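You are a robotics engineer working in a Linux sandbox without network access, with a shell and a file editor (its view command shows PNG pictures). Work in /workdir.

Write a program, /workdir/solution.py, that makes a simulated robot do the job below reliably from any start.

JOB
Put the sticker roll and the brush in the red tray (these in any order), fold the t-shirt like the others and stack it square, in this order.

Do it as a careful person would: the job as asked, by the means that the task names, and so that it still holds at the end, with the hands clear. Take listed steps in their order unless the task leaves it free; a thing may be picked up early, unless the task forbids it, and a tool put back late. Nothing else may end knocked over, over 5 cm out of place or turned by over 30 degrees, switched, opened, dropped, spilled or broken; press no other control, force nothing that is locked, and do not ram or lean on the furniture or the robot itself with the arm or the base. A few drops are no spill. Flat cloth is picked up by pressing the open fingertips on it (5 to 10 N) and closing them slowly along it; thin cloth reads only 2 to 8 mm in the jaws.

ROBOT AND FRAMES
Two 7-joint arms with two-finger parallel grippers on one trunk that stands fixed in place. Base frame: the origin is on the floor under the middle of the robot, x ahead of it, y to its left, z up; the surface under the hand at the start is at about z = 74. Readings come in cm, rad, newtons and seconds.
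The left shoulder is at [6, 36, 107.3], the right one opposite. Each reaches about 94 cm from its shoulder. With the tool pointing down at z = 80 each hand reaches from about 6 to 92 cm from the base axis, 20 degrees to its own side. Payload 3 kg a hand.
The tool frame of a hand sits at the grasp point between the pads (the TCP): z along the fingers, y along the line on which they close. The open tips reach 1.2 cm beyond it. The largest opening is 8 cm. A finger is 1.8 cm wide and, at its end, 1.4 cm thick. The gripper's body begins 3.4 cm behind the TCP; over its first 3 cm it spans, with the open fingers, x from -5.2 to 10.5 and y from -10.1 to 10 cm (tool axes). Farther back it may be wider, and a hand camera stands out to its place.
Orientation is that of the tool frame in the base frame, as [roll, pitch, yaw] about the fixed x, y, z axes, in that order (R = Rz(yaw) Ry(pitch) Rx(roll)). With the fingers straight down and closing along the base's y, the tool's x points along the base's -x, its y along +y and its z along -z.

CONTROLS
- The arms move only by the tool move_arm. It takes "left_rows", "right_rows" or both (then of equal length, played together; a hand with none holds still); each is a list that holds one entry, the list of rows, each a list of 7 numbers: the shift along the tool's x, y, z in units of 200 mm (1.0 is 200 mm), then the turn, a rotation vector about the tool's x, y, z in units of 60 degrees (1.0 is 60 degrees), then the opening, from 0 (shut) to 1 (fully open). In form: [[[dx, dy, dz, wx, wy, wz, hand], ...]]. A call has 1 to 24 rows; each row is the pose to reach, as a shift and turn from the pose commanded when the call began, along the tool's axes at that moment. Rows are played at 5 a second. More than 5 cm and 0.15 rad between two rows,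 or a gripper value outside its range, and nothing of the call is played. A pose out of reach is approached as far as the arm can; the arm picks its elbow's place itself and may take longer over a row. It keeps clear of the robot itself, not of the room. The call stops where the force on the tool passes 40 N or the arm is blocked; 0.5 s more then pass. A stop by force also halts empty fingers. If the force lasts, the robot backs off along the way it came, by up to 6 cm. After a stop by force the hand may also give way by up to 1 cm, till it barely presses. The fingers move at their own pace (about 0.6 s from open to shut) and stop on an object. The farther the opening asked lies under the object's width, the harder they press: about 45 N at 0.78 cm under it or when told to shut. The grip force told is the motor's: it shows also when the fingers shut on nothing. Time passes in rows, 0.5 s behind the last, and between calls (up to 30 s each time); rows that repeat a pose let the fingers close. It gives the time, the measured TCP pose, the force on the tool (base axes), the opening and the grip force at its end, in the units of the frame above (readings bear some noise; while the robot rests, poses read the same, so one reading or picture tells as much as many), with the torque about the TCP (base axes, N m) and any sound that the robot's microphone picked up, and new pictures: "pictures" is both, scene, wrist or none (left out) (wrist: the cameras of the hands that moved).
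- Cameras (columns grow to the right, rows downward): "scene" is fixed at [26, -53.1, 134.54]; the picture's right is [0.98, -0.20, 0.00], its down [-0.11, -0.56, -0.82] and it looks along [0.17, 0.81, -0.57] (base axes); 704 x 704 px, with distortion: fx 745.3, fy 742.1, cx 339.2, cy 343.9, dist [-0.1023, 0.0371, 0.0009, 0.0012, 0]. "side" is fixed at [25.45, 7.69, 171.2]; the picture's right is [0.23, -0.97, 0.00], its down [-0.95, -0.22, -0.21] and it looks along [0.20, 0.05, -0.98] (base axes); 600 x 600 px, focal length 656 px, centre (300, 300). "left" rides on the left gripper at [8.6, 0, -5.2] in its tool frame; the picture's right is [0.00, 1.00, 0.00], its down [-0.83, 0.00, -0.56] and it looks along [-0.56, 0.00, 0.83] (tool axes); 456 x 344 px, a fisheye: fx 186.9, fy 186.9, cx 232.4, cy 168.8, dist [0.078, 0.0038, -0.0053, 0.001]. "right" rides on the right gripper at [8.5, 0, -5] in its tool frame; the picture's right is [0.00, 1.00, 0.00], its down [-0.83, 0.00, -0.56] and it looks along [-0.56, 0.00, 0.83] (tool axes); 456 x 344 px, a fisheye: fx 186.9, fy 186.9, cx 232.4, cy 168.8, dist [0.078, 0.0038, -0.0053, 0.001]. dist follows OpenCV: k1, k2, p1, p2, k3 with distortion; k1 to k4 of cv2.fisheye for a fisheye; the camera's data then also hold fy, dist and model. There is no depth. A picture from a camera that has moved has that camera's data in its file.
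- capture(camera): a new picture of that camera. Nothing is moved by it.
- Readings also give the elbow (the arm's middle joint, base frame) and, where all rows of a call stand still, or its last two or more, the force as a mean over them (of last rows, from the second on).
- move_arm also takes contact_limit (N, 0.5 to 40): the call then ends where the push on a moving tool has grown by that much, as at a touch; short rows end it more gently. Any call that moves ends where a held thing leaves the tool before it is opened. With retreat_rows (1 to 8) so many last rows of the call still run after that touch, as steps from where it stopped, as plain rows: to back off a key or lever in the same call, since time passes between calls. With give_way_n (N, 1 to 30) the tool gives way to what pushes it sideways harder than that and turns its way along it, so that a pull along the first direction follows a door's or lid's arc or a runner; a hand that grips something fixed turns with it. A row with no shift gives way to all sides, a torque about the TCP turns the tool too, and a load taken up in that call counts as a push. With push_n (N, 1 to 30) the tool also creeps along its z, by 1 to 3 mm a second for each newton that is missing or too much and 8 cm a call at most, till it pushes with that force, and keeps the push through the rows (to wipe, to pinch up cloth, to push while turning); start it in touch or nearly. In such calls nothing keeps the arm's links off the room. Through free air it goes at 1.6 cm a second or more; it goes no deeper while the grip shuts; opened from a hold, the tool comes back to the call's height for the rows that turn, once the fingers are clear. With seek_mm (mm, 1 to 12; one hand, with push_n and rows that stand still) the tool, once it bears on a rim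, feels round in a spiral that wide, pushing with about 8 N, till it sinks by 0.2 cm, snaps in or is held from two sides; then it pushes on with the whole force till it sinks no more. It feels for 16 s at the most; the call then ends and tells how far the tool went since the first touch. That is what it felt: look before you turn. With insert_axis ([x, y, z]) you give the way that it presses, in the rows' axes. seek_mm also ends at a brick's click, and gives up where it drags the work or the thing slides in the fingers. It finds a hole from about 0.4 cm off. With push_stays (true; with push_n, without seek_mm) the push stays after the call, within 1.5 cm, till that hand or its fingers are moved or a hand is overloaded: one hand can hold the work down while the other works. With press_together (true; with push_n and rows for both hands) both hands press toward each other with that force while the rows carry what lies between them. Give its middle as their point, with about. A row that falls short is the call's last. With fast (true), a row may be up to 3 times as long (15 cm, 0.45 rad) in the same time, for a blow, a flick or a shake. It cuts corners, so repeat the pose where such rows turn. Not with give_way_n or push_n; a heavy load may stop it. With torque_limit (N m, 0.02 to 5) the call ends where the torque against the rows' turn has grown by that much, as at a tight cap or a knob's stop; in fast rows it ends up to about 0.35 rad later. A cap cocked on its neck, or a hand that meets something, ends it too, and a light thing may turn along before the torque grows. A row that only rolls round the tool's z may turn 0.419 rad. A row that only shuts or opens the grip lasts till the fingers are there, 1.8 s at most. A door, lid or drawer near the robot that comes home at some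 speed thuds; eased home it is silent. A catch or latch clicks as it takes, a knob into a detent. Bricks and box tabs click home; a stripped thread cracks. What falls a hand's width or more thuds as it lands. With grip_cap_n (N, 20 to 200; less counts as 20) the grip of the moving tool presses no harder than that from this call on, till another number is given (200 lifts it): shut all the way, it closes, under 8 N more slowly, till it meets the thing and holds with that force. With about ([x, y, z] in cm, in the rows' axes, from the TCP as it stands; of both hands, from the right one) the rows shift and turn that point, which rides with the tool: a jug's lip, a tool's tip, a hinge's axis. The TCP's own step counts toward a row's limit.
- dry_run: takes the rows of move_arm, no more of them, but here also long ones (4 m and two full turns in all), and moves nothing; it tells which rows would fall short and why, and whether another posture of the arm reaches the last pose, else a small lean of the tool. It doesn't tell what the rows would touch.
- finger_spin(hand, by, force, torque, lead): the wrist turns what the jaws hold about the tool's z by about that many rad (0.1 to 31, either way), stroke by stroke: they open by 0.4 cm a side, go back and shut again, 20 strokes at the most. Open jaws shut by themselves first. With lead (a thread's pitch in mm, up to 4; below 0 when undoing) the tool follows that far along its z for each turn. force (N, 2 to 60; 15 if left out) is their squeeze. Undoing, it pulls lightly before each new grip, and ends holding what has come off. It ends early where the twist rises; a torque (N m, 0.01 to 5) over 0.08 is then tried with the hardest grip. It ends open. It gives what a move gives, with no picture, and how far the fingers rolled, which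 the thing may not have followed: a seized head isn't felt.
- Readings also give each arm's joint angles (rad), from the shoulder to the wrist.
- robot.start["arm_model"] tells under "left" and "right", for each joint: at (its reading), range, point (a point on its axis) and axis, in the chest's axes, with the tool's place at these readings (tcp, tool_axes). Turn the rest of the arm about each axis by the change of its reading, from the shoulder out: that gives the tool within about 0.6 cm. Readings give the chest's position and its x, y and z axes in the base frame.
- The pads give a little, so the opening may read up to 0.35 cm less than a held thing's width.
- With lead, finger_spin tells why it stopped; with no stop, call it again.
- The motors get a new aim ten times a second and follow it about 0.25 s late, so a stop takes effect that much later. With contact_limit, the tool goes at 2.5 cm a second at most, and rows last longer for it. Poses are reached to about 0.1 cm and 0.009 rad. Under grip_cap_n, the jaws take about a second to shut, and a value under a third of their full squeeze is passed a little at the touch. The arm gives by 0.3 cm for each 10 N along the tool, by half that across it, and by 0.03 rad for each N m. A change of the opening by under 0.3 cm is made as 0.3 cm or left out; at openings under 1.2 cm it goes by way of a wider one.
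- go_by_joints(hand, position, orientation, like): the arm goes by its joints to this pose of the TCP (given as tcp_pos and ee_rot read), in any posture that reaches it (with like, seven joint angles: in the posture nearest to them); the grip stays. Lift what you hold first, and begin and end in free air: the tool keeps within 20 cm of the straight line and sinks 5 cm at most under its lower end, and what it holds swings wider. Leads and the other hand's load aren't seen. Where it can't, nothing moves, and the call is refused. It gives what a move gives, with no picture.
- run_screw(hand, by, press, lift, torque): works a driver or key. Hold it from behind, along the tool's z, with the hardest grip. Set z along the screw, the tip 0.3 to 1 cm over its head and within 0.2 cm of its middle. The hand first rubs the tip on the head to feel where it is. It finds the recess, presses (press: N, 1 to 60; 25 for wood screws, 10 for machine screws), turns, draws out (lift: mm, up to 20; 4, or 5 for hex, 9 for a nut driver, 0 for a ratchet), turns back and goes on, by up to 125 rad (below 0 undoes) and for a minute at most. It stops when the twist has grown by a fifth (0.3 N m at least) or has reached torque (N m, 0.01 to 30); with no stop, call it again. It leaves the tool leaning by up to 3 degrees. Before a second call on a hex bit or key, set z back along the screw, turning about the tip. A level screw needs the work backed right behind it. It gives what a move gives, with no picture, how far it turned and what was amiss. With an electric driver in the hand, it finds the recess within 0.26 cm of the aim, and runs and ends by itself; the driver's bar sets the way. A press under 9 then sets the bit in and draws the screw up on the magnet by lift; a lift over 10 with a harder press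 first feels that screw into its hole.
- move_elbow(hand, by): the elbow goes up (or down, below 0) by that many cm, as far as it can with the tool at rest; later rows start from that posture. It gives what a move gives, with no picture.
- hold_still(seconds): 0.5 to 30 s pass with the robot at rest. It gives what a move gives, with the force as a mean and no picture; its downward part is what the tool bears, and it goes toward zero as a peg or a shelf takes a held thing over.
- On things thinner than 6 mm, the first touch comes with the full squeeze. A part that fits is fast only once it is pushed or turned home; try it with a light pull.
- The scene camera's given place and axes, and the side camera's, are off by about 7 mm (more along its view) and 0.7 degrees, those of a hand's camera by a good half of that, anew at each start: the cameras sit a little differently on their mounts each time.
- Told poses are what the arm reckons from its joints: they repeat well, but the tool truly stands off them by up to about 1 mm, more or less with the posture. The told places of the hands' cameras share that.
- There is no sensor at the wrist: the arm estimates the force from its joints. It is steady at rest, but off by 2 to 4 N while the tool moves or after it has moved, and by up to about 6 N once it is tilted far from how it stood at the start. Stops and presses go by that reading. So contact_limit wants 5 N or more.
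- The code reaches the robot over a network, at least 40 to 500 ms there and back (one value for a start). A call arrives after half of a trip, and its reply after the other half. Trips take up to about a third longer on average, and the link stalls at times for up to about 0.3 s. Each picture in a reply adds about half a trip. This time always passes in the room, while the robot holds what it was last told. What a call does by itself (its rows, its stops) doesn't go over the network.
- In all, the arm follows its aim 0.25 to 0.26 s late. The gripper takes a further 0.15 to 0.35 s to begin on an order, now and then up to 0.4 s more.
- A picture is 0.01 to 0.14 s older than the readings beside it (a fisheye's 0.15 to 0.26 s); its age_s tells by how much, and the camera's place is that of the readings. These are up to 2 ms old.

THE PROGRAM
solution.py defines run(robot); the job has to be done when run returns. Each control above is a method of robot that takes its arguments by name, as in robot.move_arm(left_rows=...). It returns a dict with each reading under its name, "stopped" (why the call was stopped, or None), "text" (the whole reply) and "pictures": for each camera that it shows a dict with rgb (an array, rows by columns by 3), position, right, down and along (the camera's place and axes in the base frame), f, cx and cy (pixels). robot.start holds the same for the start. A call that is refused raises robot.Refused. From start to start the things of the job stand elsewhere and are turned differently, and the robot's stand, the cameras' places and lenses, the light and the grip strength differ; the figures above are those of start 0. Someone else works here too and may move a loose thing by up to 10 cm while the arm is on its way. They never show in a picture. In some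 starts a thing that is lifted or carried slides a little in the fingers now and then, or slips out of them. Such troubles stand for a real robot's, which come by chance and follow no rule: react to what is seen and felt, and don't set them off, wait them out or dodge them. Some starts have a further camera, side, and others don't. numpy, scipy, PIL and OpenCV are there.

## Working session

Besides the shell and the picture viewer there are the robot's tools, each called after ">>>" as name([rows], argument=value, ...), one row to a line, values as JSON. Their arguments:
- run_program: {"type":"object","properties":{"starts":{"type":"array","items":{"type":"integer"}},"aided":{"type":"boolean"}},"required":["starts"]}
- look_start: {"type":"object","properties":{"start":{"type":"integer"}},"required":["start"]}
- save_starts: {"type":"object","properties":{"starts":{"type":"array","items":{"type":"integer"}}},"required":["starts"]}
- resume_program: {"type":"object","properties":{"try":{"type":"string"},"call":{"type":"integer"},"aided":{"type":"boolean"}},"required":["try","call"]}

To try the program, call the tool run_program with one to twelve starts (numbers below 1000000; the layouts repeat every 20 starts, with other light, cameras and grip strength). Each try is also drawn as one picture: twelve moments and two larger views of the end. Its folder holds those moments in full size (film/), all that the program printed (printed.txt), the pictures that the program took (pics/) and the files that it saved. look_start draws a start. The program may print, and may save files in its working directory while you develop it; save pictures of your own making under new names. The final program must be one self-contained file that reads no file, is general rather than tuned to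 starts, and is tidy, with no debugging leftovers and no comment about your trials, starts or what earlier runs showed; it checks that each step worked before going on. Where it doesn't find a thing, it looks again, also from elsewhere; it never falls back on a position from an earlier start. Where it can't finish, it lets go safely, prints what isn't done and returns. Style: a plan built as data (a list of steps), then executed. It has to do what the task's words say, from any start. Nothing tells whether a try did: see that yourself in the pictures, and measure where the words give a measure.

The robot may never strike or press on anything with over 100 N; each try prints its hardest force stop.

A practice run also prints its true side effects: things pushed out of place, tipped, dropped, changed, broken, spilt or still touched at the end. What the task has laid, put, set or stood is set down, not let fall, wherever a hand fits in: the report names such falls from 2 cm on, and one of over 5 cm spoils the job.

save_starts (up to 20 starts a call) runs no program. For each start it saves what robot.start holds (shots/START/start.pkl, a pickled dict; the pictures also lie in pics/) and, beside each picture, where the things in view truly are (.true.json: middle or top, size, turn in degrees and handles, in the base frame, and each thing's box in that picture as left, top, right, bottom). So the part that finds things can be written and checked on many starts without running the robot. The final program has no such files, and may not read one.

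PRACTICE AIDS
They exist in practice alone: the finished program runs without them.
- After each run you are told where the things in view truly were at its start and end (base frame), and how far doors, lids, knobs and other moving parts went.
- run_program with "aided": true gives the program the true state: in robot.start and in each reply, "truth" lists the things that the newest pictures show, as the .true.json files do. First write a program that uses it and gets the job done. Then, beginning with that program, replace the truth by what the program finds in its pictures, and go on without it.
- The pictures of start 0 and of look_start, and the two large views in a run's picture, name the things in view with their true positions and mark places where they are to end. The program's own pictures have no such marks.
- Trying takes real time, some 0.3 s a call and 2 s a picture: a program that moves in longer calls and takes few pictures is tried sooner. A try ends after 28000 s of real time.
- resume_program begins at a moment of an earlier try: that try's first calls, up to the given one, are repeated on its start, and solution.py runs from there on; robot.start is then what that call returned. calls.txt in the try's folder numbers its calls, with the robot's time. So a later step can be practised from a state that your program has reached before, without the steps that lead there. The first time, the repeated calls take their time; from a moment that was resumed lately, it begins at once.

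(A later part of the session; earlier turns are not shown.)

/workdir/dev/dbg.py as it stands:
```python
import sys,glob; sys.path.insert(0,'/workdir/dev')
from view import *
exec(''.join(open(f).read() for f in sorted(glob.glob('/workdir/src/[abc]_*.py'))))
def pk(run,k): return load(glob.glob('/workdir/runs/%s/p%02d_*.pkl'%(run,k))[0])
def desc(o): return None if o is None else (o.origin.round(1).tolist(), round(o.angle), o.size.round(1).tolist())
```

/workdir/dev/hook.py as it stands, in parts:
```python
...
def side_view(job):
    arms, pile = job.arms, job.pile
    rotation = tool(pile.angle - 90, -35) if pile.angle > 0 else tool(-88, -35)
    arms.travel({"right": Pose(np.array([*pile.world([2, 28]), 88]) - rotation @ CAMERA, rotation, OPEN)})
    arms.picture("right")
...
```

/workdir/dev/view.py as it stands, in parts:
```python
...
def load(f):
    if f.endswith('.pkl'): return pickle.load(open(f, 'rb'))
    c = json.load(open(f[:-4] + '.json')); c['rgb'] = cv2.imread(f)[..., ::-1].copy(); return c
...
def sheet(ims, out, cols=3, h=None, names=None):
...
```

>>> run_program(starts=[140,141,142,143,144,145,146,151,152,155,156,159])

```text
start 140: the program ran to its end; ended at 315 s after 140 calls; force stops 1, the hardest at 40 N; side effects: none; picture: runs/017_start140/film.png
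truly, at the start (base frame, cm): sticker roll middle [52.0, 18.7, 75.5], turned 73.0 degrees; red tray top [38.0, 28.0, 74.4], turned 90.0 degrees; brush middle [54.4, 41.2, 75.2], turned -155.0 degrees; teal t-shirt middle [55.9, -8.0, 74.2], its own corners (two of the hem, then the upper outer ends) [[29.9, -26.2, 74.2], [29.9, 10.2, 74.3], [68.6, 19.5, 74.3], [68.6, -35.4, 74.3]], the middle of its top edge [78.3, -8.0, 74.2], 100% lying open; red tray middle [38.0, 28.0, 75.5], turned -90.0 degrees
truly, at the end (base frame, cm): sticker roll middle [38.1, 32.0, 75.9], turned 54.0 degrees; red tray top [38.0, 28.0, 74.4], turned 90.0 degrees; brush middle [37.9, 25.2, 75.6], turned 179.0 degrees; teal t-shirt middle [42.6, -47.5, 79.2], its own corners (two of the hem, then the upper outer ends) [[54.7, -42.3, 78.4], [55.7, -51.6, 78.6], [45.0, -40.9, 79.6], [45.3, -53.8, 79.1]], the middle of its top edge [54.2, -48.4, 78.7], 27% lying open; folded teal t-shirt middle [42.1, -47.9, 77.1], turned -90.0 degrees; red tray middle [38.0, 28.0, 75.5], turned -90.0 degrees; folded teal t-shirt middle [43.5, -47.6, 75.0], turned -92.0 degrees; box lid middle [86.0, 44.0, 84.2], turned -86.0 degrees
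0.5 1.6 8 4 1.4; 0.28/0.32 0.34/0.48 reach 0 [49.6 20.8]; SHORT 169.1 stopped in row 5 (right hand): the force on the tool passed its limit at 40 N (the readings are from after the stop); the commanded pose is now the measured one pinch [('l', [31.0, 1.0, 76.0], [33.0, 1.0, 76.0]), ('r', [31.0, -16.0, 76.0], [33.0, -17.0, 76.0])]
0.32/0.44 aside -0.8; alved 0 [24.8 21.2]; 0.70/0.70 ce_up -179 [24.8 20.5]; ed_up -2 [24.6 20.6]; 0.40 sq (array([-5.6,  0.5]), -0.0) over [1.3 1. ] [ 0.9 -0.6]; Done

start 141: the program ran to its end; ended at 278 s after 138 calls; force stops 0; side effects: none; picture: runs/017_start141/film.png
truly, at the start (base frame, cm): sticker roll middle [58.7, 4.5, 75.5], turned 97.0 degrees; red tray top [43.0, 13.0, 74.4], turned 90.0 degrees; brush middle [59.5, 21.5, 75.2], turned -55.0 degrees; teal t-shirt middle [60.9, -23.0, 74.2], its own corners (two of the hem, then the upper outer ends) [[34.9, -41.2, 74.2], [34.9, -4.8, 74.3], [73.6, 4.5, 74.3], [73.6, -50.5, 74.3]], the middle of its top edge [83.3, -23.0, 74.2], 100% lying open; box lid middle [91.0, 29.0, 84.2], turned -86.0 degrees; red tray middle [43.0, 13.0, 75.5], turned -90.0 degrees; shoe box middle [91.0, 29.0, 79.8], turned -86.0 degrees; folded teal t-shirt middle [48.6, -61.2, 77.1], turned -97.0 degrees; folded teal t-shirt middle [49.5, -61.6, 75.0], turned -100.0 degrees
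truly, at the end (base frame, cm): sticker roll middle [43.0, 10.1, 75.9], turned 77.0 degrees; red tray top [43.0, 13.0, 74.4], turned 90.0 degrees; brush middle [42.9, 15.9, 75.6], turned 0.0 degrees; teal t-shirt middle [47.8, -61.2, 79.2], its own corners (two of the hem, then the upper outer ends) [[61.6, -59.4, 79.4], [59.1, -69.4, 80.4], [49.8, -55.7, 79.5], [48.4, -68.8, 79.0]], the middle of its top edge [59.3, -61.5, 79.4], 27% lying open; red tray middle [43.0, 13.0, 75.5], turned -90.0 degrees; folded teal t-shirt middle [48.3, -61.1, 77.1], turned -98.0 degrees; folded teal t-shirt middle [49.5, -61.6, 75.0], turned -100.0 degrees; box lid middle [91.0, 29.0, 84.2], turned -86.0 degrees
0.9 2.4 8 4 1.4; 0.35/0.38 0.32/0.38 reach -1 [50.  20.6]; 0.66/0.38 aside -0.9; alved -1 [25.1 21.6]; 0.80/0.80 ce_up 177 [23.8 20.8]; ed_up -10 [23.9 21. ]; 0.53 sq (array([-6.4,  1.6]), -1.6) over [ 1.2 -0.2] [0.8 0. ]; Done

start 142: the program ran to its end; ended at 265 s after 135 calls; force stops 0; side effects: none; picture: runs/017_start142/film.png
truly, at the start (base frame, cm): sticker roll middle [59.9, 9.1, 75.5], turned 88.0 degrees; red tray top [43.0, 13.0, 74.4], turned 90.0 degrees; brush middle [64.0, 18.9, 75.2], turned 26.0 degrees; teal t-shirt middle [60.9, -23.0, 74.2], its own corners (two of the hem, then the upper outer ends) [[34.9, -41.2, 74.2], [34.9, -4.8, 74.3], [73.6, 4.5, 74.3], [73.6, -50.4, 74.3]], the middle of its top edge [83.3, -23.0, 74.2], 100% lying open; red tray middle [43.0, 13.0, 75.5], turned -90.0 degrees
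truly, at the end (base frame, cm): sticker roll middle [43.1, 17.0, 75.9], turned 68.0 degrees; red tray top [43.0, 13.0, 74.4], turned 90.0 degrees; brush middle [42.9, 10.0, 75.6], turned 0.0 degrees; teal t-shirt middle [50.9, -65.9, 79.2], its own corners (two of the hem, then the upper outer ends) [[63.3, -64.4, 78.5], [61.9, -70.8, 79.5], [53.8, -61.5, 79.7], [51.8, -73.0, 79.1]], the middle of its top edge [62.6, -67.2, 79.8], 27% lying open; red tray middle [43.0, 13.0, 75.5], turned -90.0 degrees; folded teal t-shirt middle [50.8, -65.5, 77.1], turned -98.0 degrees; folded teal t-shirt middle [52.6, -66.0, 75.0], turned -100.0 degrees; box lid middle [91.0, 29.0, 84.2], turned -86.0 degrees
1.3 1.6 6.5 3 1.2; 0.31/0.39 0.39/0.39 reach 0 [49.9 20.8]; 0.62/0.39 aside 0.6; alved 0 [25.2 21.2]; 0.74/0.74 ce_up 181 [25.  21.3]; ed_up -9 [24.4 21.5]; 0.39 sq (array([-5.9,  1.5]), -6.1) over [0.6 0.1] [1.4 1.1]; Done

start 143: the program ran to its end; ended at 276 s after 138 calls; force stops 0; side effects: none; picture: runs/017_start143/film.png
truly, at the start (base frame, cm): sticker roll middle [58.1, 14.9, 75.5], turned 82.0 degrees; red tray top [43.0, 18.0, 74.4], turned 90.0 degrees; brush middle [74.8, 15.4, 75.2], turned -83.0 degrees; teal t-shirt middle [60.9, -18.0, 74.2], its own corners (two of the hem, then the upper outer ends) [[34.9, -36.2, 74.2], [34.9, 0.2, 74.3], [73.6, 9.5, 74.3], [73.6, -45.5, 74.3]], the middle of its top edge [83.3, -18.0, 74.2], 100% lying open; box lid middle [91.0, 34.0, 84.2], turned -86.0 degrees; red tray middle [43.0, 18.0, 75.5], turned -90.0 degrees; shoe box middle [91.0, 34.0, 79.8], turned -86.0 degrees; folded teal t-shirt middle [46.3, -50.6, 77.1], turned -92.0 degrees; folded teal t-shirt middle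 [47.2, -50.4, 75.0], turned -94.0 degrees
truly, at the end (base frame, cm): sticker roll middle [43.1, 22.2, 75.9], turned 62.0 degrees; red tray top [43.0, 18.0, 74.4], turned 90.0 degrees; brush middle [43.6, 15.2, 75.6], turned 0.0 degrees; teal t-shirt middle [46.0, -50.0, 79.2], its own corners (two of the hem, then the upper outer ends) [[57.7, -44.4, 78.5], [59.0, -53.3, 78.1], [47.8, -43.5, 79.5], [48.6, -56.9, 79.3]], the middle of its top edge [57.6, -50.1, 79.7], 27% lying open; red tray middle [43.0, 18.0, 75.5], turned -90.0 degrees; folded teal t-shirt middle [45.3, -50.6, 77.1], turned -91.0 degrees; folded teal t-shirt middle [46.9, -50.4, 75.0], turned -94.0 degrees; box lid middle [91.0, 34.0, 84.2], turned -86.0 degrees
0.5 2.4 6.5 3 1.2; 0.31/0.40 0.37/0.40 reach 1 [49.7 20.4]; 0.43/0.50 aside -0.2; alved 0 [24.6 20.9]; 0.81/0.62 ce_up 178 [23.5 20.5]; ed_up 3 [23.7 20.8]; 0.37 sq (array([-5.7,  0.9]), -3.8) over [0.8 1.4] [ 0.7 -0.6]; Done

start 144: the program ran to its end; ended at 279 s after 138 calls; force stops 0; side effects: none; picture: runs/017_start144/film.png
truly, at the start (base frame, cm): sticker roll middle [56.6, 7.9, 75.5], turned 106.0 degrees; red tray top [43.0, 13.0, 74.4], turned 90.0 degrees; brush middle [59.9, 25.4, 75.2], turned 149.0 degrees; teal t-shirt middle [60.9, -23.0, 74.2], its own corners (two of the hem, then the upper outer ends) [[34.9, -41.2, 74.2], [34.9, -4.8, 74.3], [73.6, 4.5, 74.3], [73.6, -50.4, 74.3]], the middle of its top edge [83.3, -23.0, 74.2], 100% lying open; red tray middle [43.0, 13.0, 75.5], turned -90.0 degrees; box lid middle [91.0, 29.0, 84.2], turned -86.0 degrees; shoe box middle [91.0, 29.0, 79.8], turned -86.0 degrees
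truly, at the end (base frame, cm): sticker roll middle [43.1, 17.1, 75.9], turned 85.0 degrees; red tray top [43.0, 13.0, 74.4], turned 90.0 degrees; brush middle [43.2, 10.0, 75.6], turned 180.0 degrees; teal t-shirt middle [52.3, -66.7, 79.1], its own corners (two of the hem, then the upper outer ends) [[62.7, -57.5, 78.6], [64.9, -67.3, 79.1], [52.9, -60.7, 79.6], [56.6, -73.1, 79.1]], the middle of its top edge [63.5, -62.3, 78.9], 28% lying open; red tray middle [43.0, 13.0, 75.5], turned -90.0 degrees; folded teal t-shirt middle [53.1, -66.0, 77.1], turned -68.0 degrees; folded teal t-shirt middle [53.9, -65.0, 75.0], turned -71.0 degrees; box lid middle [91.0, 29.0, 84.2], turned -86.0 degrees
0.9 1.6 8 4 1.4; 0.30/0.35 0.25/0.35 reach 1 [49.6 20.5]; 0.42/0.53 aside -0.6; alved 1 [25.3 21.3]; 0.62/0.70 ce_up 185 [24.8 20.8]; ed_up 24 [24.5 21.2]; 0.35 sq (array([-5.7,  1.1]), -4.6) over [1.1 0.2] [1.5 1. ]; Done

start 145: the program ran to its end; ended at 295 s after 152 calls; force stops 0; side effects: none; picture: runs/017_start145/film.png
truly, at the start (base frame, cm): sticker roll middle [65.5, 8.5, 75.5], turned -83.0 degrees; red tray top [38.0, 13.0, 74.4], turned 90.0 degrees; brush middle [53.2, 7.6, 75.2], turned 74.0 degrees; teal t-shirt middle [55.9, -23.0, 74.2], its own corners (two of the hem, then the upper outer ends) [[29.9, -41.2, 74.2], [29.9, -4.8, 74.3], [68.6, 4.5, 74.3], [68.6, -50.4, 74.3]], the middle of its top edge [78.3, -23.0, 74.2], 100% lying open; box lid middle [86.0, 29.0, 84.2], turned -86.0 degrees; shoe box middle [86.0, 29.0, 79.8], turned -86.0 degrees; red tray middle [38.0, 13.0, 75.5], turned -90.0 degrees
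truly, at the end (base frame, cm): sticker roll middle [38.2, 15.7, 75.9], turned -113.0 degrees; red tray top [38.0, 13.0, 74.4], turned 90.0 degrees; brush middle [38.3, 10.0, 75.6], turned -179.0 degrees; teal t-shirt middle [47.4, -65.3, 79.2], its own corners (two of the hem, then the upper outer ends) [[59.8, -59.9, 77.3], [60.4, -67.5, 77.3], [49.6, -60.1, 79.6], [49.1, -71.4, 79.2]], the middle of its top edge [57.8, -64.7, 78.5], 27% lying open; red tray middle [38.0, 13.0, 75.5], turned -90.0 degrees; folded teal t-shirt middle [45.4, -64.9, 77.1], turned -85.0 degrees; folded teal t-shirt middle [48.6, -63.9, 75.0], turned -87.0 degrees; box lid middle [86.0, 29.0, 84.2], turned -86.0 degrees; shoe box middle [86.0, 29.0, 79.8], turned -86.0 degrees
1.3 2.4 8 4 1.4; 0.29/0.43 0.21/0.45 reach 0 [49.9 21.5]; 0.49/0.46 aside 0.0; alved 1 [25.3 22.5]; 0.76/0.65 ce_up 181 [24.6 21.5]; ed_up 9 [24.2 21.8]; 0.40 sq (array([-6.1,  0.3]), -9.1) over [0.3 0.1] [1.7 1.4]; Done

start 146: the program ran to its end; ended at 299 s after 147 calls; force stops 0; side effects: none; picture: runs/017_start146/film.png
truly, at the start (base frame, cm): sticker roll middle [53.6, 15.4, 75.5], turned 80.0 degrees; red tray top [38.0, 28.0, 74.4], turned 90.0 degrees; brush middle [62.7, 35.1, 75.2], turned -139.0 degrees; teal t-shirt middle [55.9, -8.0, 74.2], its own corners (two of the hem, then the upper outer ends) [[29.9, -26.2, 74.2], [29.9, 10.2, 74.3], [68.6, 19.5, 74.3], [68.6, -35.4, 74.3]], the middle of its top edge [78.3, -8.0, 74.2], 100% lying open; red tray middle [38.0, 28.0, 75.5], turned -90.0 degrees; box lid middle [86.0, 44.0, 84.2], turned -86.0 degrees; shoe box middle [86.0, 44.0, 79.8], turned -86.0 degrees; folded teal t-shirt middle [44.1, -44.3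, 77.1], turned -89.0 degrees
truly, at the end (base frame, cm): sticker roll middle [38.2, 31.7, 75.9], turned 59.0 degrees; red tray top [38.0, 28.0, 74.4], turned 90.0 degrees; brush middle [37.9, 25.1, 75.6], turned -180.0 degrees; teal t-shirt middle [43.8, -44.4, 79.1], its own corners (two of the hem, then the upper outer ends) [[55.3, -40.0, 77.5], [56.3, -48.2, 76.9], [46.2, -37.7, 79.6], [46.1, -51.0, 79.1]], the middle of its top edge [54.6, -45.8, 77.9], 27% lying open; folded teal t-shirt middle [41.1, -44.3, 77.1], turned -90.0 degrees; folded teal t-shirt middle [44.7, -43.9, 75.0], turned -92.0 degrees; red tray middle [38.0, 28.0, 75.5], turned -90.0 degrees; box lid middle [86.0, 44.0, 84.2], turned -86.0 degrees
0.5 1.6 6.5 3 1.2; 0.32/0.40 0.40/0.40 reach 0 [49.7 20.7]; 0.36/0.47 aside -0.1; alved 2 [25.  21.2]; 0.79/0.76 ce_up 179 [24.7 20.5]; ed_up 3 [24.1 20.7]; 0.36 sq (array([-5.7,  0.2]), -7.4) over [0.2 0.3] [ 2.3 -0.2]; Done

start 151: the program ran to its end; ended at 324 s after 151 calls; force stops 0; side effects: none; picture: runs/017_start151/film.png
truly, at the start (base frame, cm): sticker roll middle [51.6, 15.4, 75.5], turned 71.0 degrees; red tray top [33.0, 23.0, 74.4], turned 90.0 degrees; brush middle [48.0, 24.9, 75.2], turned -17.0 degrees; teal t-shirt middle [50.9, -13.0, 74.2], its own corners (two of the hem, then the upper outer ends) [[24.9, -31.2, 74.2], [24.9, 5.2, 74.3], [63.6, 14.5, 74.3], [63.6, -40.4, 74.3]], the middle of its top edge [73.3, -13.0, 74.2], 100% lying open; box lid middle [81.0, 39.0, 84.2], turned -86.0 degrees; shoe box middle [81.0, 39.0, 79.8], turned -86.0 degrees; red tray middle [33.0, 23.0, 75.5], turned -90.0 degrees
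truly, at the end (base frame, cm): sticker roll middle [33.0, 25.4, 75.9], turned 50.0 degrees; red tray top [33.0, 23.0, 74.4], turned 90.0 degrees; brush middle [33.0, 19.9, 75.6], turned 0.0 degrees; teal t-shirt middle [37.3, -52.1, 79.2], its own corners (two of the hem, then the upper outer ends) [[49.8, -44.3, 76.9], [50.1, -57.6, 79.0], [38.2, -45.0, 79.6], [39.4, -57.0, 79.6]], the middle of its top edge [47.6, -51.5, 79.3], 27% lying open; red tray middle [33.0, 23.0, 75.5], turned -90.0 degrees; folded teal t-shirt middle [35.8, -52.9, 77.1], turned -85.0 degrees; folded teal t-shirt middle [38.4, -52.0, 75.0], turned -87.0 degrees; box lid middle [81.0, 39.0, 84.2], turned -86.0 degrees; shoe box middle [81.0, 39.0, 79.8], turned -86.0 degrees
0.9 2.4 6.5 3 1.2; touch 75.6; 0.28/0.33 0.35/0.38 reach 0 [49.9 21.2]; 0.62/0.40 aside -0.1; alved -1 [25.3 22. ]; 0.80/0.78 ce_up 177 [23.9 21.2]; ed_up 6 [23.6 21.4]; 0.33 sq (array([-6.4, -0. ]), -2.0) over [1.6 1.1] [ 0.8 -0.7]; Done

start 152: the program ran to its end; ended at 308 s after 144 calls; force stops 0; side effects: none; picture: runs/017_start152/film.png
truly, at the start (base frame, cm): sticker roll middle [51.2, 10.7, 75.5], turned 172.0 degrees; red tray top [33.0, 13.0, 74.4], turned 90.0 degrees; brush middle [46.0, 20.5, 75.2], turned -118.0 degrees; teal t-shirt middle [50.9, -23.0, 74.2], its own corners (two of the hem, then the upper outer ends) [[24.9, -41.2, 74.2], [24.9, -4.8, 74.3], [63.6, 4.5, 74.3], [63.6, -50.5, 74.3]], the middle of its top edge [73.3, -23.0, 74.2], 100% lying open; red tray middle [33.0, 13.0, 75.5], turned -90.0 degrees; box lid middle [81.0, 29.0, 84.2], turned -86.0 degrees
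truly, at the end (base frame, cm): sticker roll middle [33.1, 17.3, 75.9], turned 152.0 degrees; red tray top [33.0, 13.0, 74.4], turned 90.0 degrees; brush middle [33.4, 10.0, 75.6], turned 1.0 degrees; teal t-shirt middle [41.5, -63.6, 79.3], its own corners (two of the hem, then the upper outer ends) [[53.1, -60.0, 77.9], [53.5, -67.2, 78.8], [44.2, -58.1, 79.5], [43.9, -70.0, 79.1]], the middle of its top edge [52.6, -62.8, 78.9], 26% lying open; red tray middle [33.0, 13.0, 75.5], turned -90.0 degrees; box lid middle [81.0, 29.0, 84.2], turned -86.0 degrees; folded teal t-shirt middle [40.3, -63.8, 77.1], turned -89.0 degrees; folded teal t-shirt middle [42.5, -63.4, 75.0], turned -91.0 degrees; shoe box middle [81.0, 29.0, 79.8], turned -86.0 degrees
1.3 1.6 8 4 1.4; 0.35/0.42 0.29/0.40 reach -1 [49.6 20.6]; 0.50/0.45 aside 0.1; alved -1 [24.6 21.3]; 0.77/0.74 ce_up 177 [25.2 20.8]; ed_up 4 [24.8 21. ]; 0.53 sq (array([-5.5,  1.5]), -0.3) over [1.1 0.7] [1.  0.1]; Done

start 155: the program ran to its end; ended at 295 s after 148 calls; force stops 0; side effects: none; picture: runs/017_start155/film.png
truly, at the start (base frame, cm): sticker roll middle [51.8, 13.8, 75.5], turned 76.0 degrees; red tray top [33.0, 18.0, 74.4], turned 90.0 degrees; brush middle [49.1, 23.6, 75.2], turned -79.0 degrees; teal t-shirt middle [50.9, -18.0, 74.2], its own corners (two of the hem, then the upper outer ends) [[24.9, -36.2, 74.2], [24.9, 0.2, 74.3], [63.6, 9.5, 74.3], [63.6, -45.4, 74.3]], the middle of its top edge [73.3, -18.0, 74.2], 100% lying open; box lid middle [81.0, 34.0, 84.2], turned -86.0 degrees; shoe box middle [81.0, 34.0, 79.8], turned -86.0 degrees; red tray middle [33.0, 18.0, 75.5], turned -90.0 degrees
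truly, at the end (base frame, cm): sticker roll middle [33.2, 20.6, 75.9], turned 55.0 degrees; red tray top [33.0, 18.0, 74.4], turned 90.0 degrees; brush middle [33.3, 15.1, 75.6], turned 0.0 degrees; teal t-shirt middle [39.7, -60.5, 79.3], its own corners (two of the hem, then the upper outer ends) [[53.6, -57.7, 78.8], [52.0, -66.2, 79.5], [43.0, -54.4, 79.5], [40.4, -67.5, 79.1]], the middle of its top edge [49.4, -63.5, 79.2], 27% lying open; red tray middle [33.0, 18.0, 75.5], turned -90.0 degrees; folded teal t-shirt middle [39.4, -59.8, 77.1], turned -99.0 degrees; folded teal t-shirt middle [40.8, -60.3, 75.0], turned -101.0 degrees; box lid middle [81.0, 34.0, 84.2], turned -86.0 degrees; shoe box middle [81.0, 34.0, 79.8], turned -86.0 degrees
0.5 2.4 8 4 1.4; 0.40/0.37 0.33/0.33 reach -1 [49.4 20.9]; 0.35/0.44 aside -0.4; alved -2 [24.9 21.3]; 0.75/0.68 ce_up 175 [24.3 20.4]; ed_up -11 [24.2 20.8]; 0.33 sq (array([-6.2,  1.2]), -12.7) over [ 1.8 -0.2] [0.6 0.8]; Trying to have it lie square: the shirt is turned by 13 degrees and juts out by 1.8 cm
Not done: have it lie square

start 156: the program ran to its end; ended at 275 s after 137 calls; force stops 0; side effects: none; picture: runs/017_start156/film.png
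truly, at the start (base frame, cm): sticker roll middle [55.2, 2.1, 75.5], turned 109.0 degrees; red tray top [43.0, 13.0, 74.4], turned 90.0 degrees; brush middle [64.2, 23.7, 75.2], turned 21.0 degrees; teal t-shirt middle [60.9, -23.0, 74.2], its own corners (two of the hem, then the upper outer ends) [[34.9, -41.2, 74.2], [34.9, -4.8, 74.3], [73.6, 4.5, 74.3], [73.6, -50.5, 74.3]], the middle of its top edge [83.3, -23.0, 74.2], 100% lying open; red tray middle [43.0, 13.0, 75.5], turned -90.0 degrees; box lid middle [91.0, 29.0, 84.2], turned -86.0 degrees; shoe box middle [91.0, 29.0, 79.8], turned -86.0 degrees
truly, at the end (base frame, cm): sticker roll middle [42.8, 9.7, 75.9], turned 89.0 degrees; red tray top [43.0, 13.0, 74.4], turned 90.0 degrees; brush middle [43.0, 15.6, 75.6], turned 0.0 degrees; teal t-shirt middle [50.5, -65.0, 79.2], its own corners (two of the hem, then the upper outer ends) [[61.1, -57.3, 79.1], [63.9, -64.1, 79.1], [49.4, -58.9, 79.5], [55.1, -70.5, 79.1]], the middle of its top edge [60.7, -59.0, 79.9], 27% lying open; red tray middle [43.0, 13.0, 75.5], turned -90.0 degrees; folded teal t-shirt middle [50.8, -65.0, 77.1], turned -64.0 degrees; folded teal t-shirt middle [51.5, -64.2, 75.0], turned -66.0 degrees; box lid middle [91.0, 29.0, 84.2], turned -86.0 degrees
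0.9 1.6 6.5 3 1.2; 0.36/0.32 0.24/0.36 reach 0 [49.8 20.9]; 0.44/0.48 aside -0.6; alved 1 [24.7 21.4]; 0.76/0.80 ce_up 183 [21.5 20.7]; ed_up 29 [24.2 20.7]; 0.32 sq (array([-5.4,  1.3]), -3.7) over [1.6 0. ] [ 0.4 -0.1]; Done

start 159: the program ran to its end; ended at 301 s after 151 calls; force stops 0; side effects: none; picture: runs/017_start159/film.png
truly, at the start (base frame, cm): sticker roll middle [49.4, 16.4, 75.5], turned 40.0 degrees; red tray top [33.0, 23.0, 74.4], turned 90.0 degrees; brush middle [60.6, 23.5, 75.2], turned 156.0 degrees; teal t-shirt middle [50.9, -13.0, 74.2], its own corners (two of the hem, then the upper outer ends) [[24.9, -31.2, 74.2], [24.9, 5.2, 74.3], [63.6, 14.5, 74.3], [63.6, -40.4, 74.3]], the middle of its top edge [73.3, -13.0, 74.2], 100% lying open; red tray middle [33.0, 23.0, 75.5], turned -90.0 degrees; box lid middle [81.0, 39.0, 84.2], turned -86.0 degrees; shoe box middle [81.0, 39.0, 79.8], turned -86.0 degrees
truly, at the end (base frame, cm): sticker roll middle [33.2, 25.7, 75.9], turned 20.0 degrees; red tray top [33.0, 23.0, 74.4], turned 90.0 degrees; brush middle [33.2, 19.9, 75.6], turned -179.0 degrees; teal t-shirt middle [39.5, -52.9, 79.2], its own corners (two of the hem, then the upper outer ends) [[51.1, -46.7, 78.1], [52.8, -53.8, 78.5], [41.6, -47.4, 79.9], [42.7, -55.4, 78.8]], the middle of its top edge [49.9, -51.9, 79.4], 27% lying open; red tray middle [33.0, 23.0, 75.5], turned -90.0 degrees; folded teal t-shirt middle [38.8, -52.9, 77.1], turned -80.0 degrees; folded teal t-shirt middle [40.3, -51.6, 75.0], turned -82.0 degrees; box lid middle [81.0, 39.0, 84.2], turned -86.0 degrees; shoe box middle [81.0, 39.0, 79.8], turned -86.0 degrees
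1.3 2.4 6.5 3 1.2; 0.48/0.31 0.36/0.34 reach 1 [49.7 20.9]; 0.45/0.45 aside 0.4; alved 2 [24.4 21.5]; 0.73/0.76 ce_up -176 [23.1 21. ]; ed_up 12 [23.5 21.1]; 0.48 sq (array([-5.4,  0. ]), -2.8) over [1.5 0. ] [0.1 0.5]; Done
```

```bash
cd /workdir; cp -r src /tmp/src_017; python3 dev/show.py 017:140,141,142,143,144,145 1 250 is_halved#0:28,is_halved#-1:17,is_face_up#-1:20,stack#-1:20,check_stack#0:17,side_view:raw; cp v/a.jpg v/b.jpg; python3 dev/show.py 017:146,151,152,155,156,159 1 250 is_halved#0:28,is_halved#-1:17,is_face_up#-1:20,stack#-1:20,check_stack#0:17,side_view:raw
```

```text
(no output)
```

View /workdir/v/b.jpg

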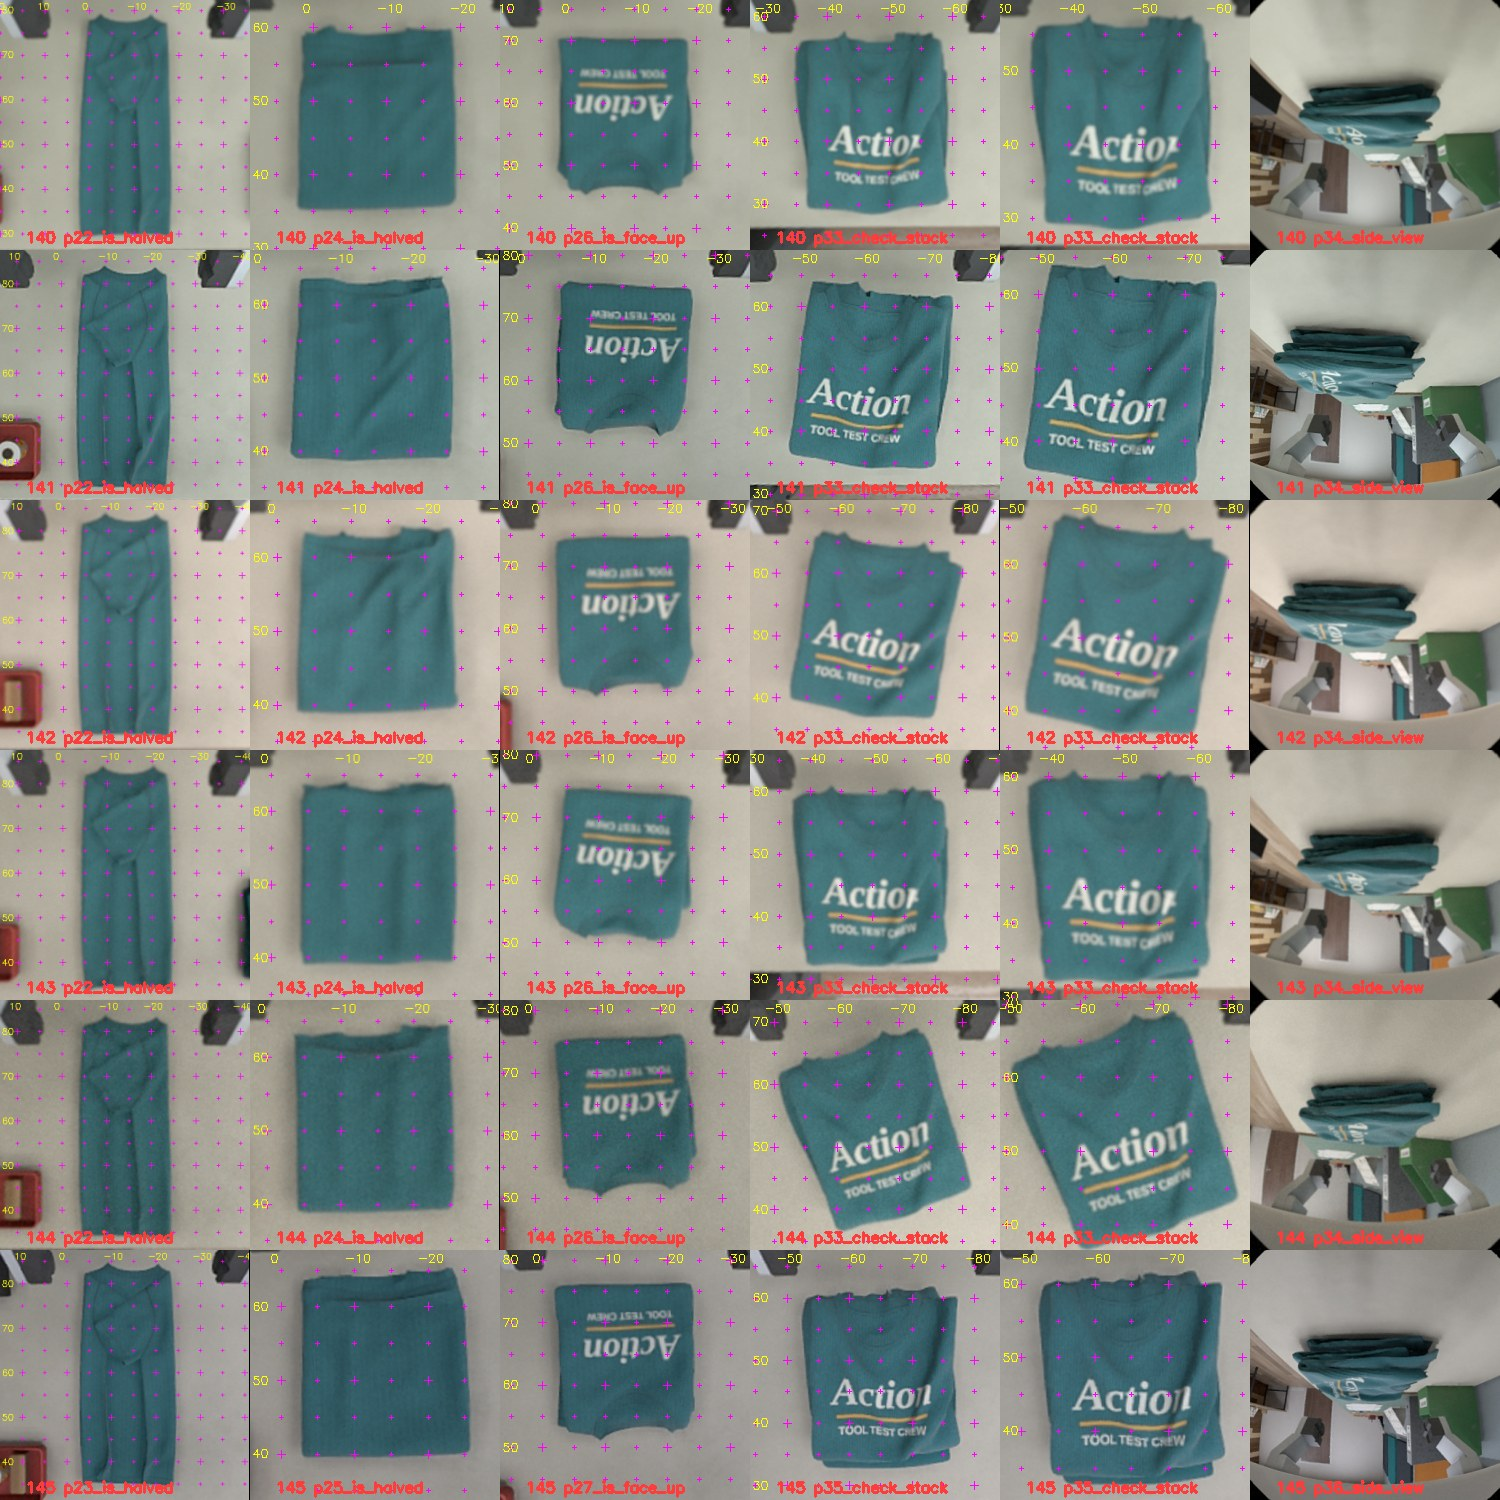

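View /workdir/v/a.jpg

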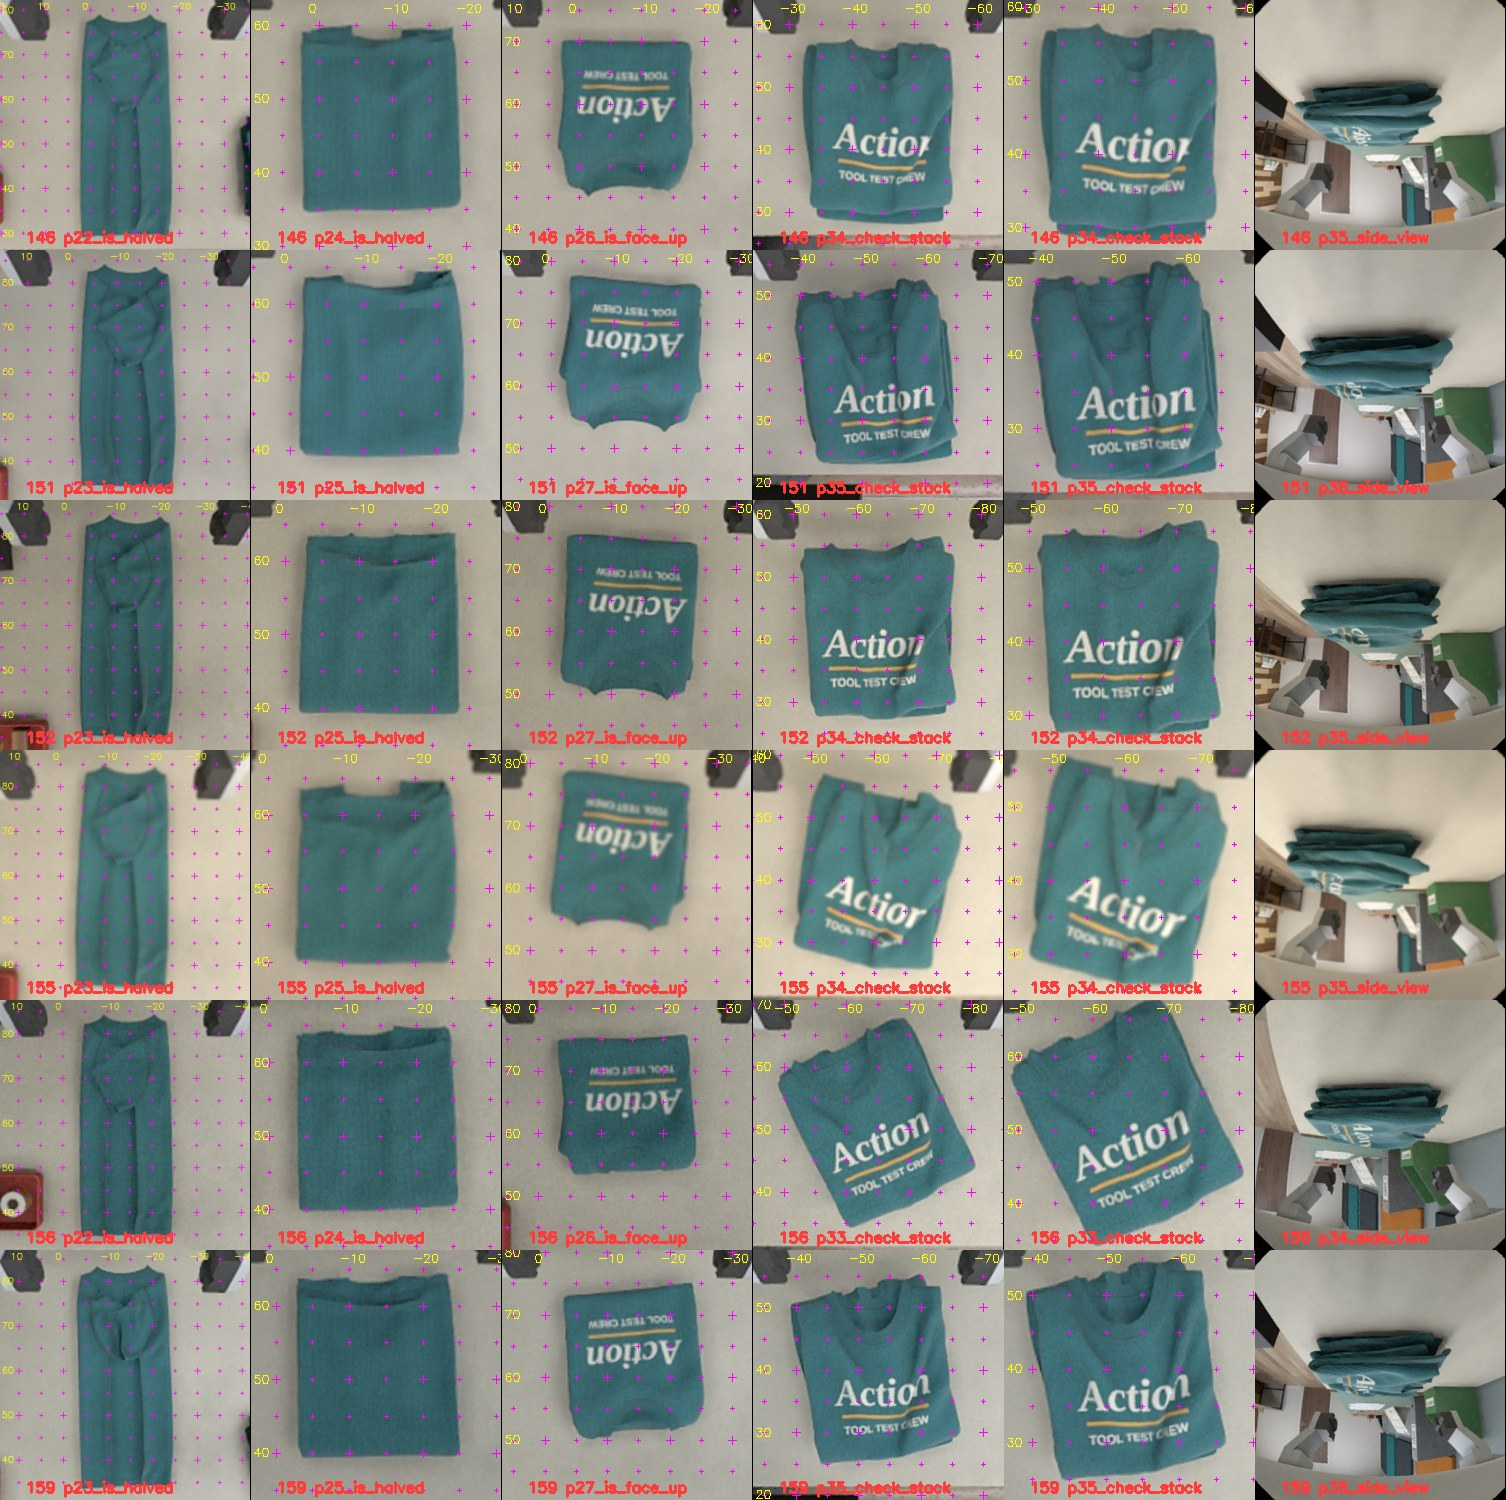

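```bash
cd /workdir; ls runs/017_start146/film; python3 - <<'E'
exec(open('/workdir/dev/dbg.py').read())
ims=[];names=[]
for s in (143,146,155,151):
    r='/workdir/runs/017_start%d/'%s
    c=load(sorted(glob.glob(r+'p*[0-9]_stack.pkl'))[-1]); im=np.clip(255*(c['rgb']/255.)**.75,0,255).astype('u1'); ims.append(cv2.resize(im[40:260,118:338],(440,440),interpolation=cv2.INTER_CUBIC)); names.append(str(s))
    c=load(glob.glob(r+'p*side_view.pkl')[0]); im=np.clip(255*(c['rgb']/255.)**.6,0,255).astype('u1'); ims.append(cv2.resize(im[70:250,138:318][::-1,::-1],(440,440),interpolation=cv2.INTER_CUBIC)); names.append(str(s))
sheet(ims,'/workdir/v/a.jpg',4,360,names)
E
grep -n "" runs/017_start146/calls.txt | tail -32 | cut -c1-110
```

```text
00_0s.png
01_26s.png
02_46s.png
03_70s.png
04_87s.png
05_107s.png
06_129s.png
07_153s.png
08_181s.png
09_228s.png
10_267s.png
11_299s.png
116:116 236.2 s move_arm
117:117 237.2 s move_arm
118:118 240.2 s move_arm
119:119 240.4 s capture
120:120 243.5 s move_arm
121:121 244.7 s move_arm
122:122 247.0 s move_arm
123:123 249.4 s move_arm
124:124 250.5 s move_arm
125:125 253.3 s move_arm
126:126 253.5 s capture
127:127 256.6 s move_arm
128:128 256.8 s capture
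129:129 260.1 s move_arm
130:130 260.3 s capture
131:131 265.4 s move_arm
132:132 266.9 s move_arm
133:133 268.5 s move_arm
134:134 271.6 s move_arm
135:135 273.0 s move_arm
136:136 276.3 s move_arm
137:137 278.1 s move_arm
138:138 280.9 s move_arm
139:139 285.4 s move_arm
140:140 285.5 s capture
141:141 287.2 s move_arm
142:142 287.4 s capture
143:143 292.6 s move_arm
144:144 293.8 s move_elbow
145:145 293.9 s capture
146:146 298.1 s move_arm
147:147 299.4 s move_elbow
```

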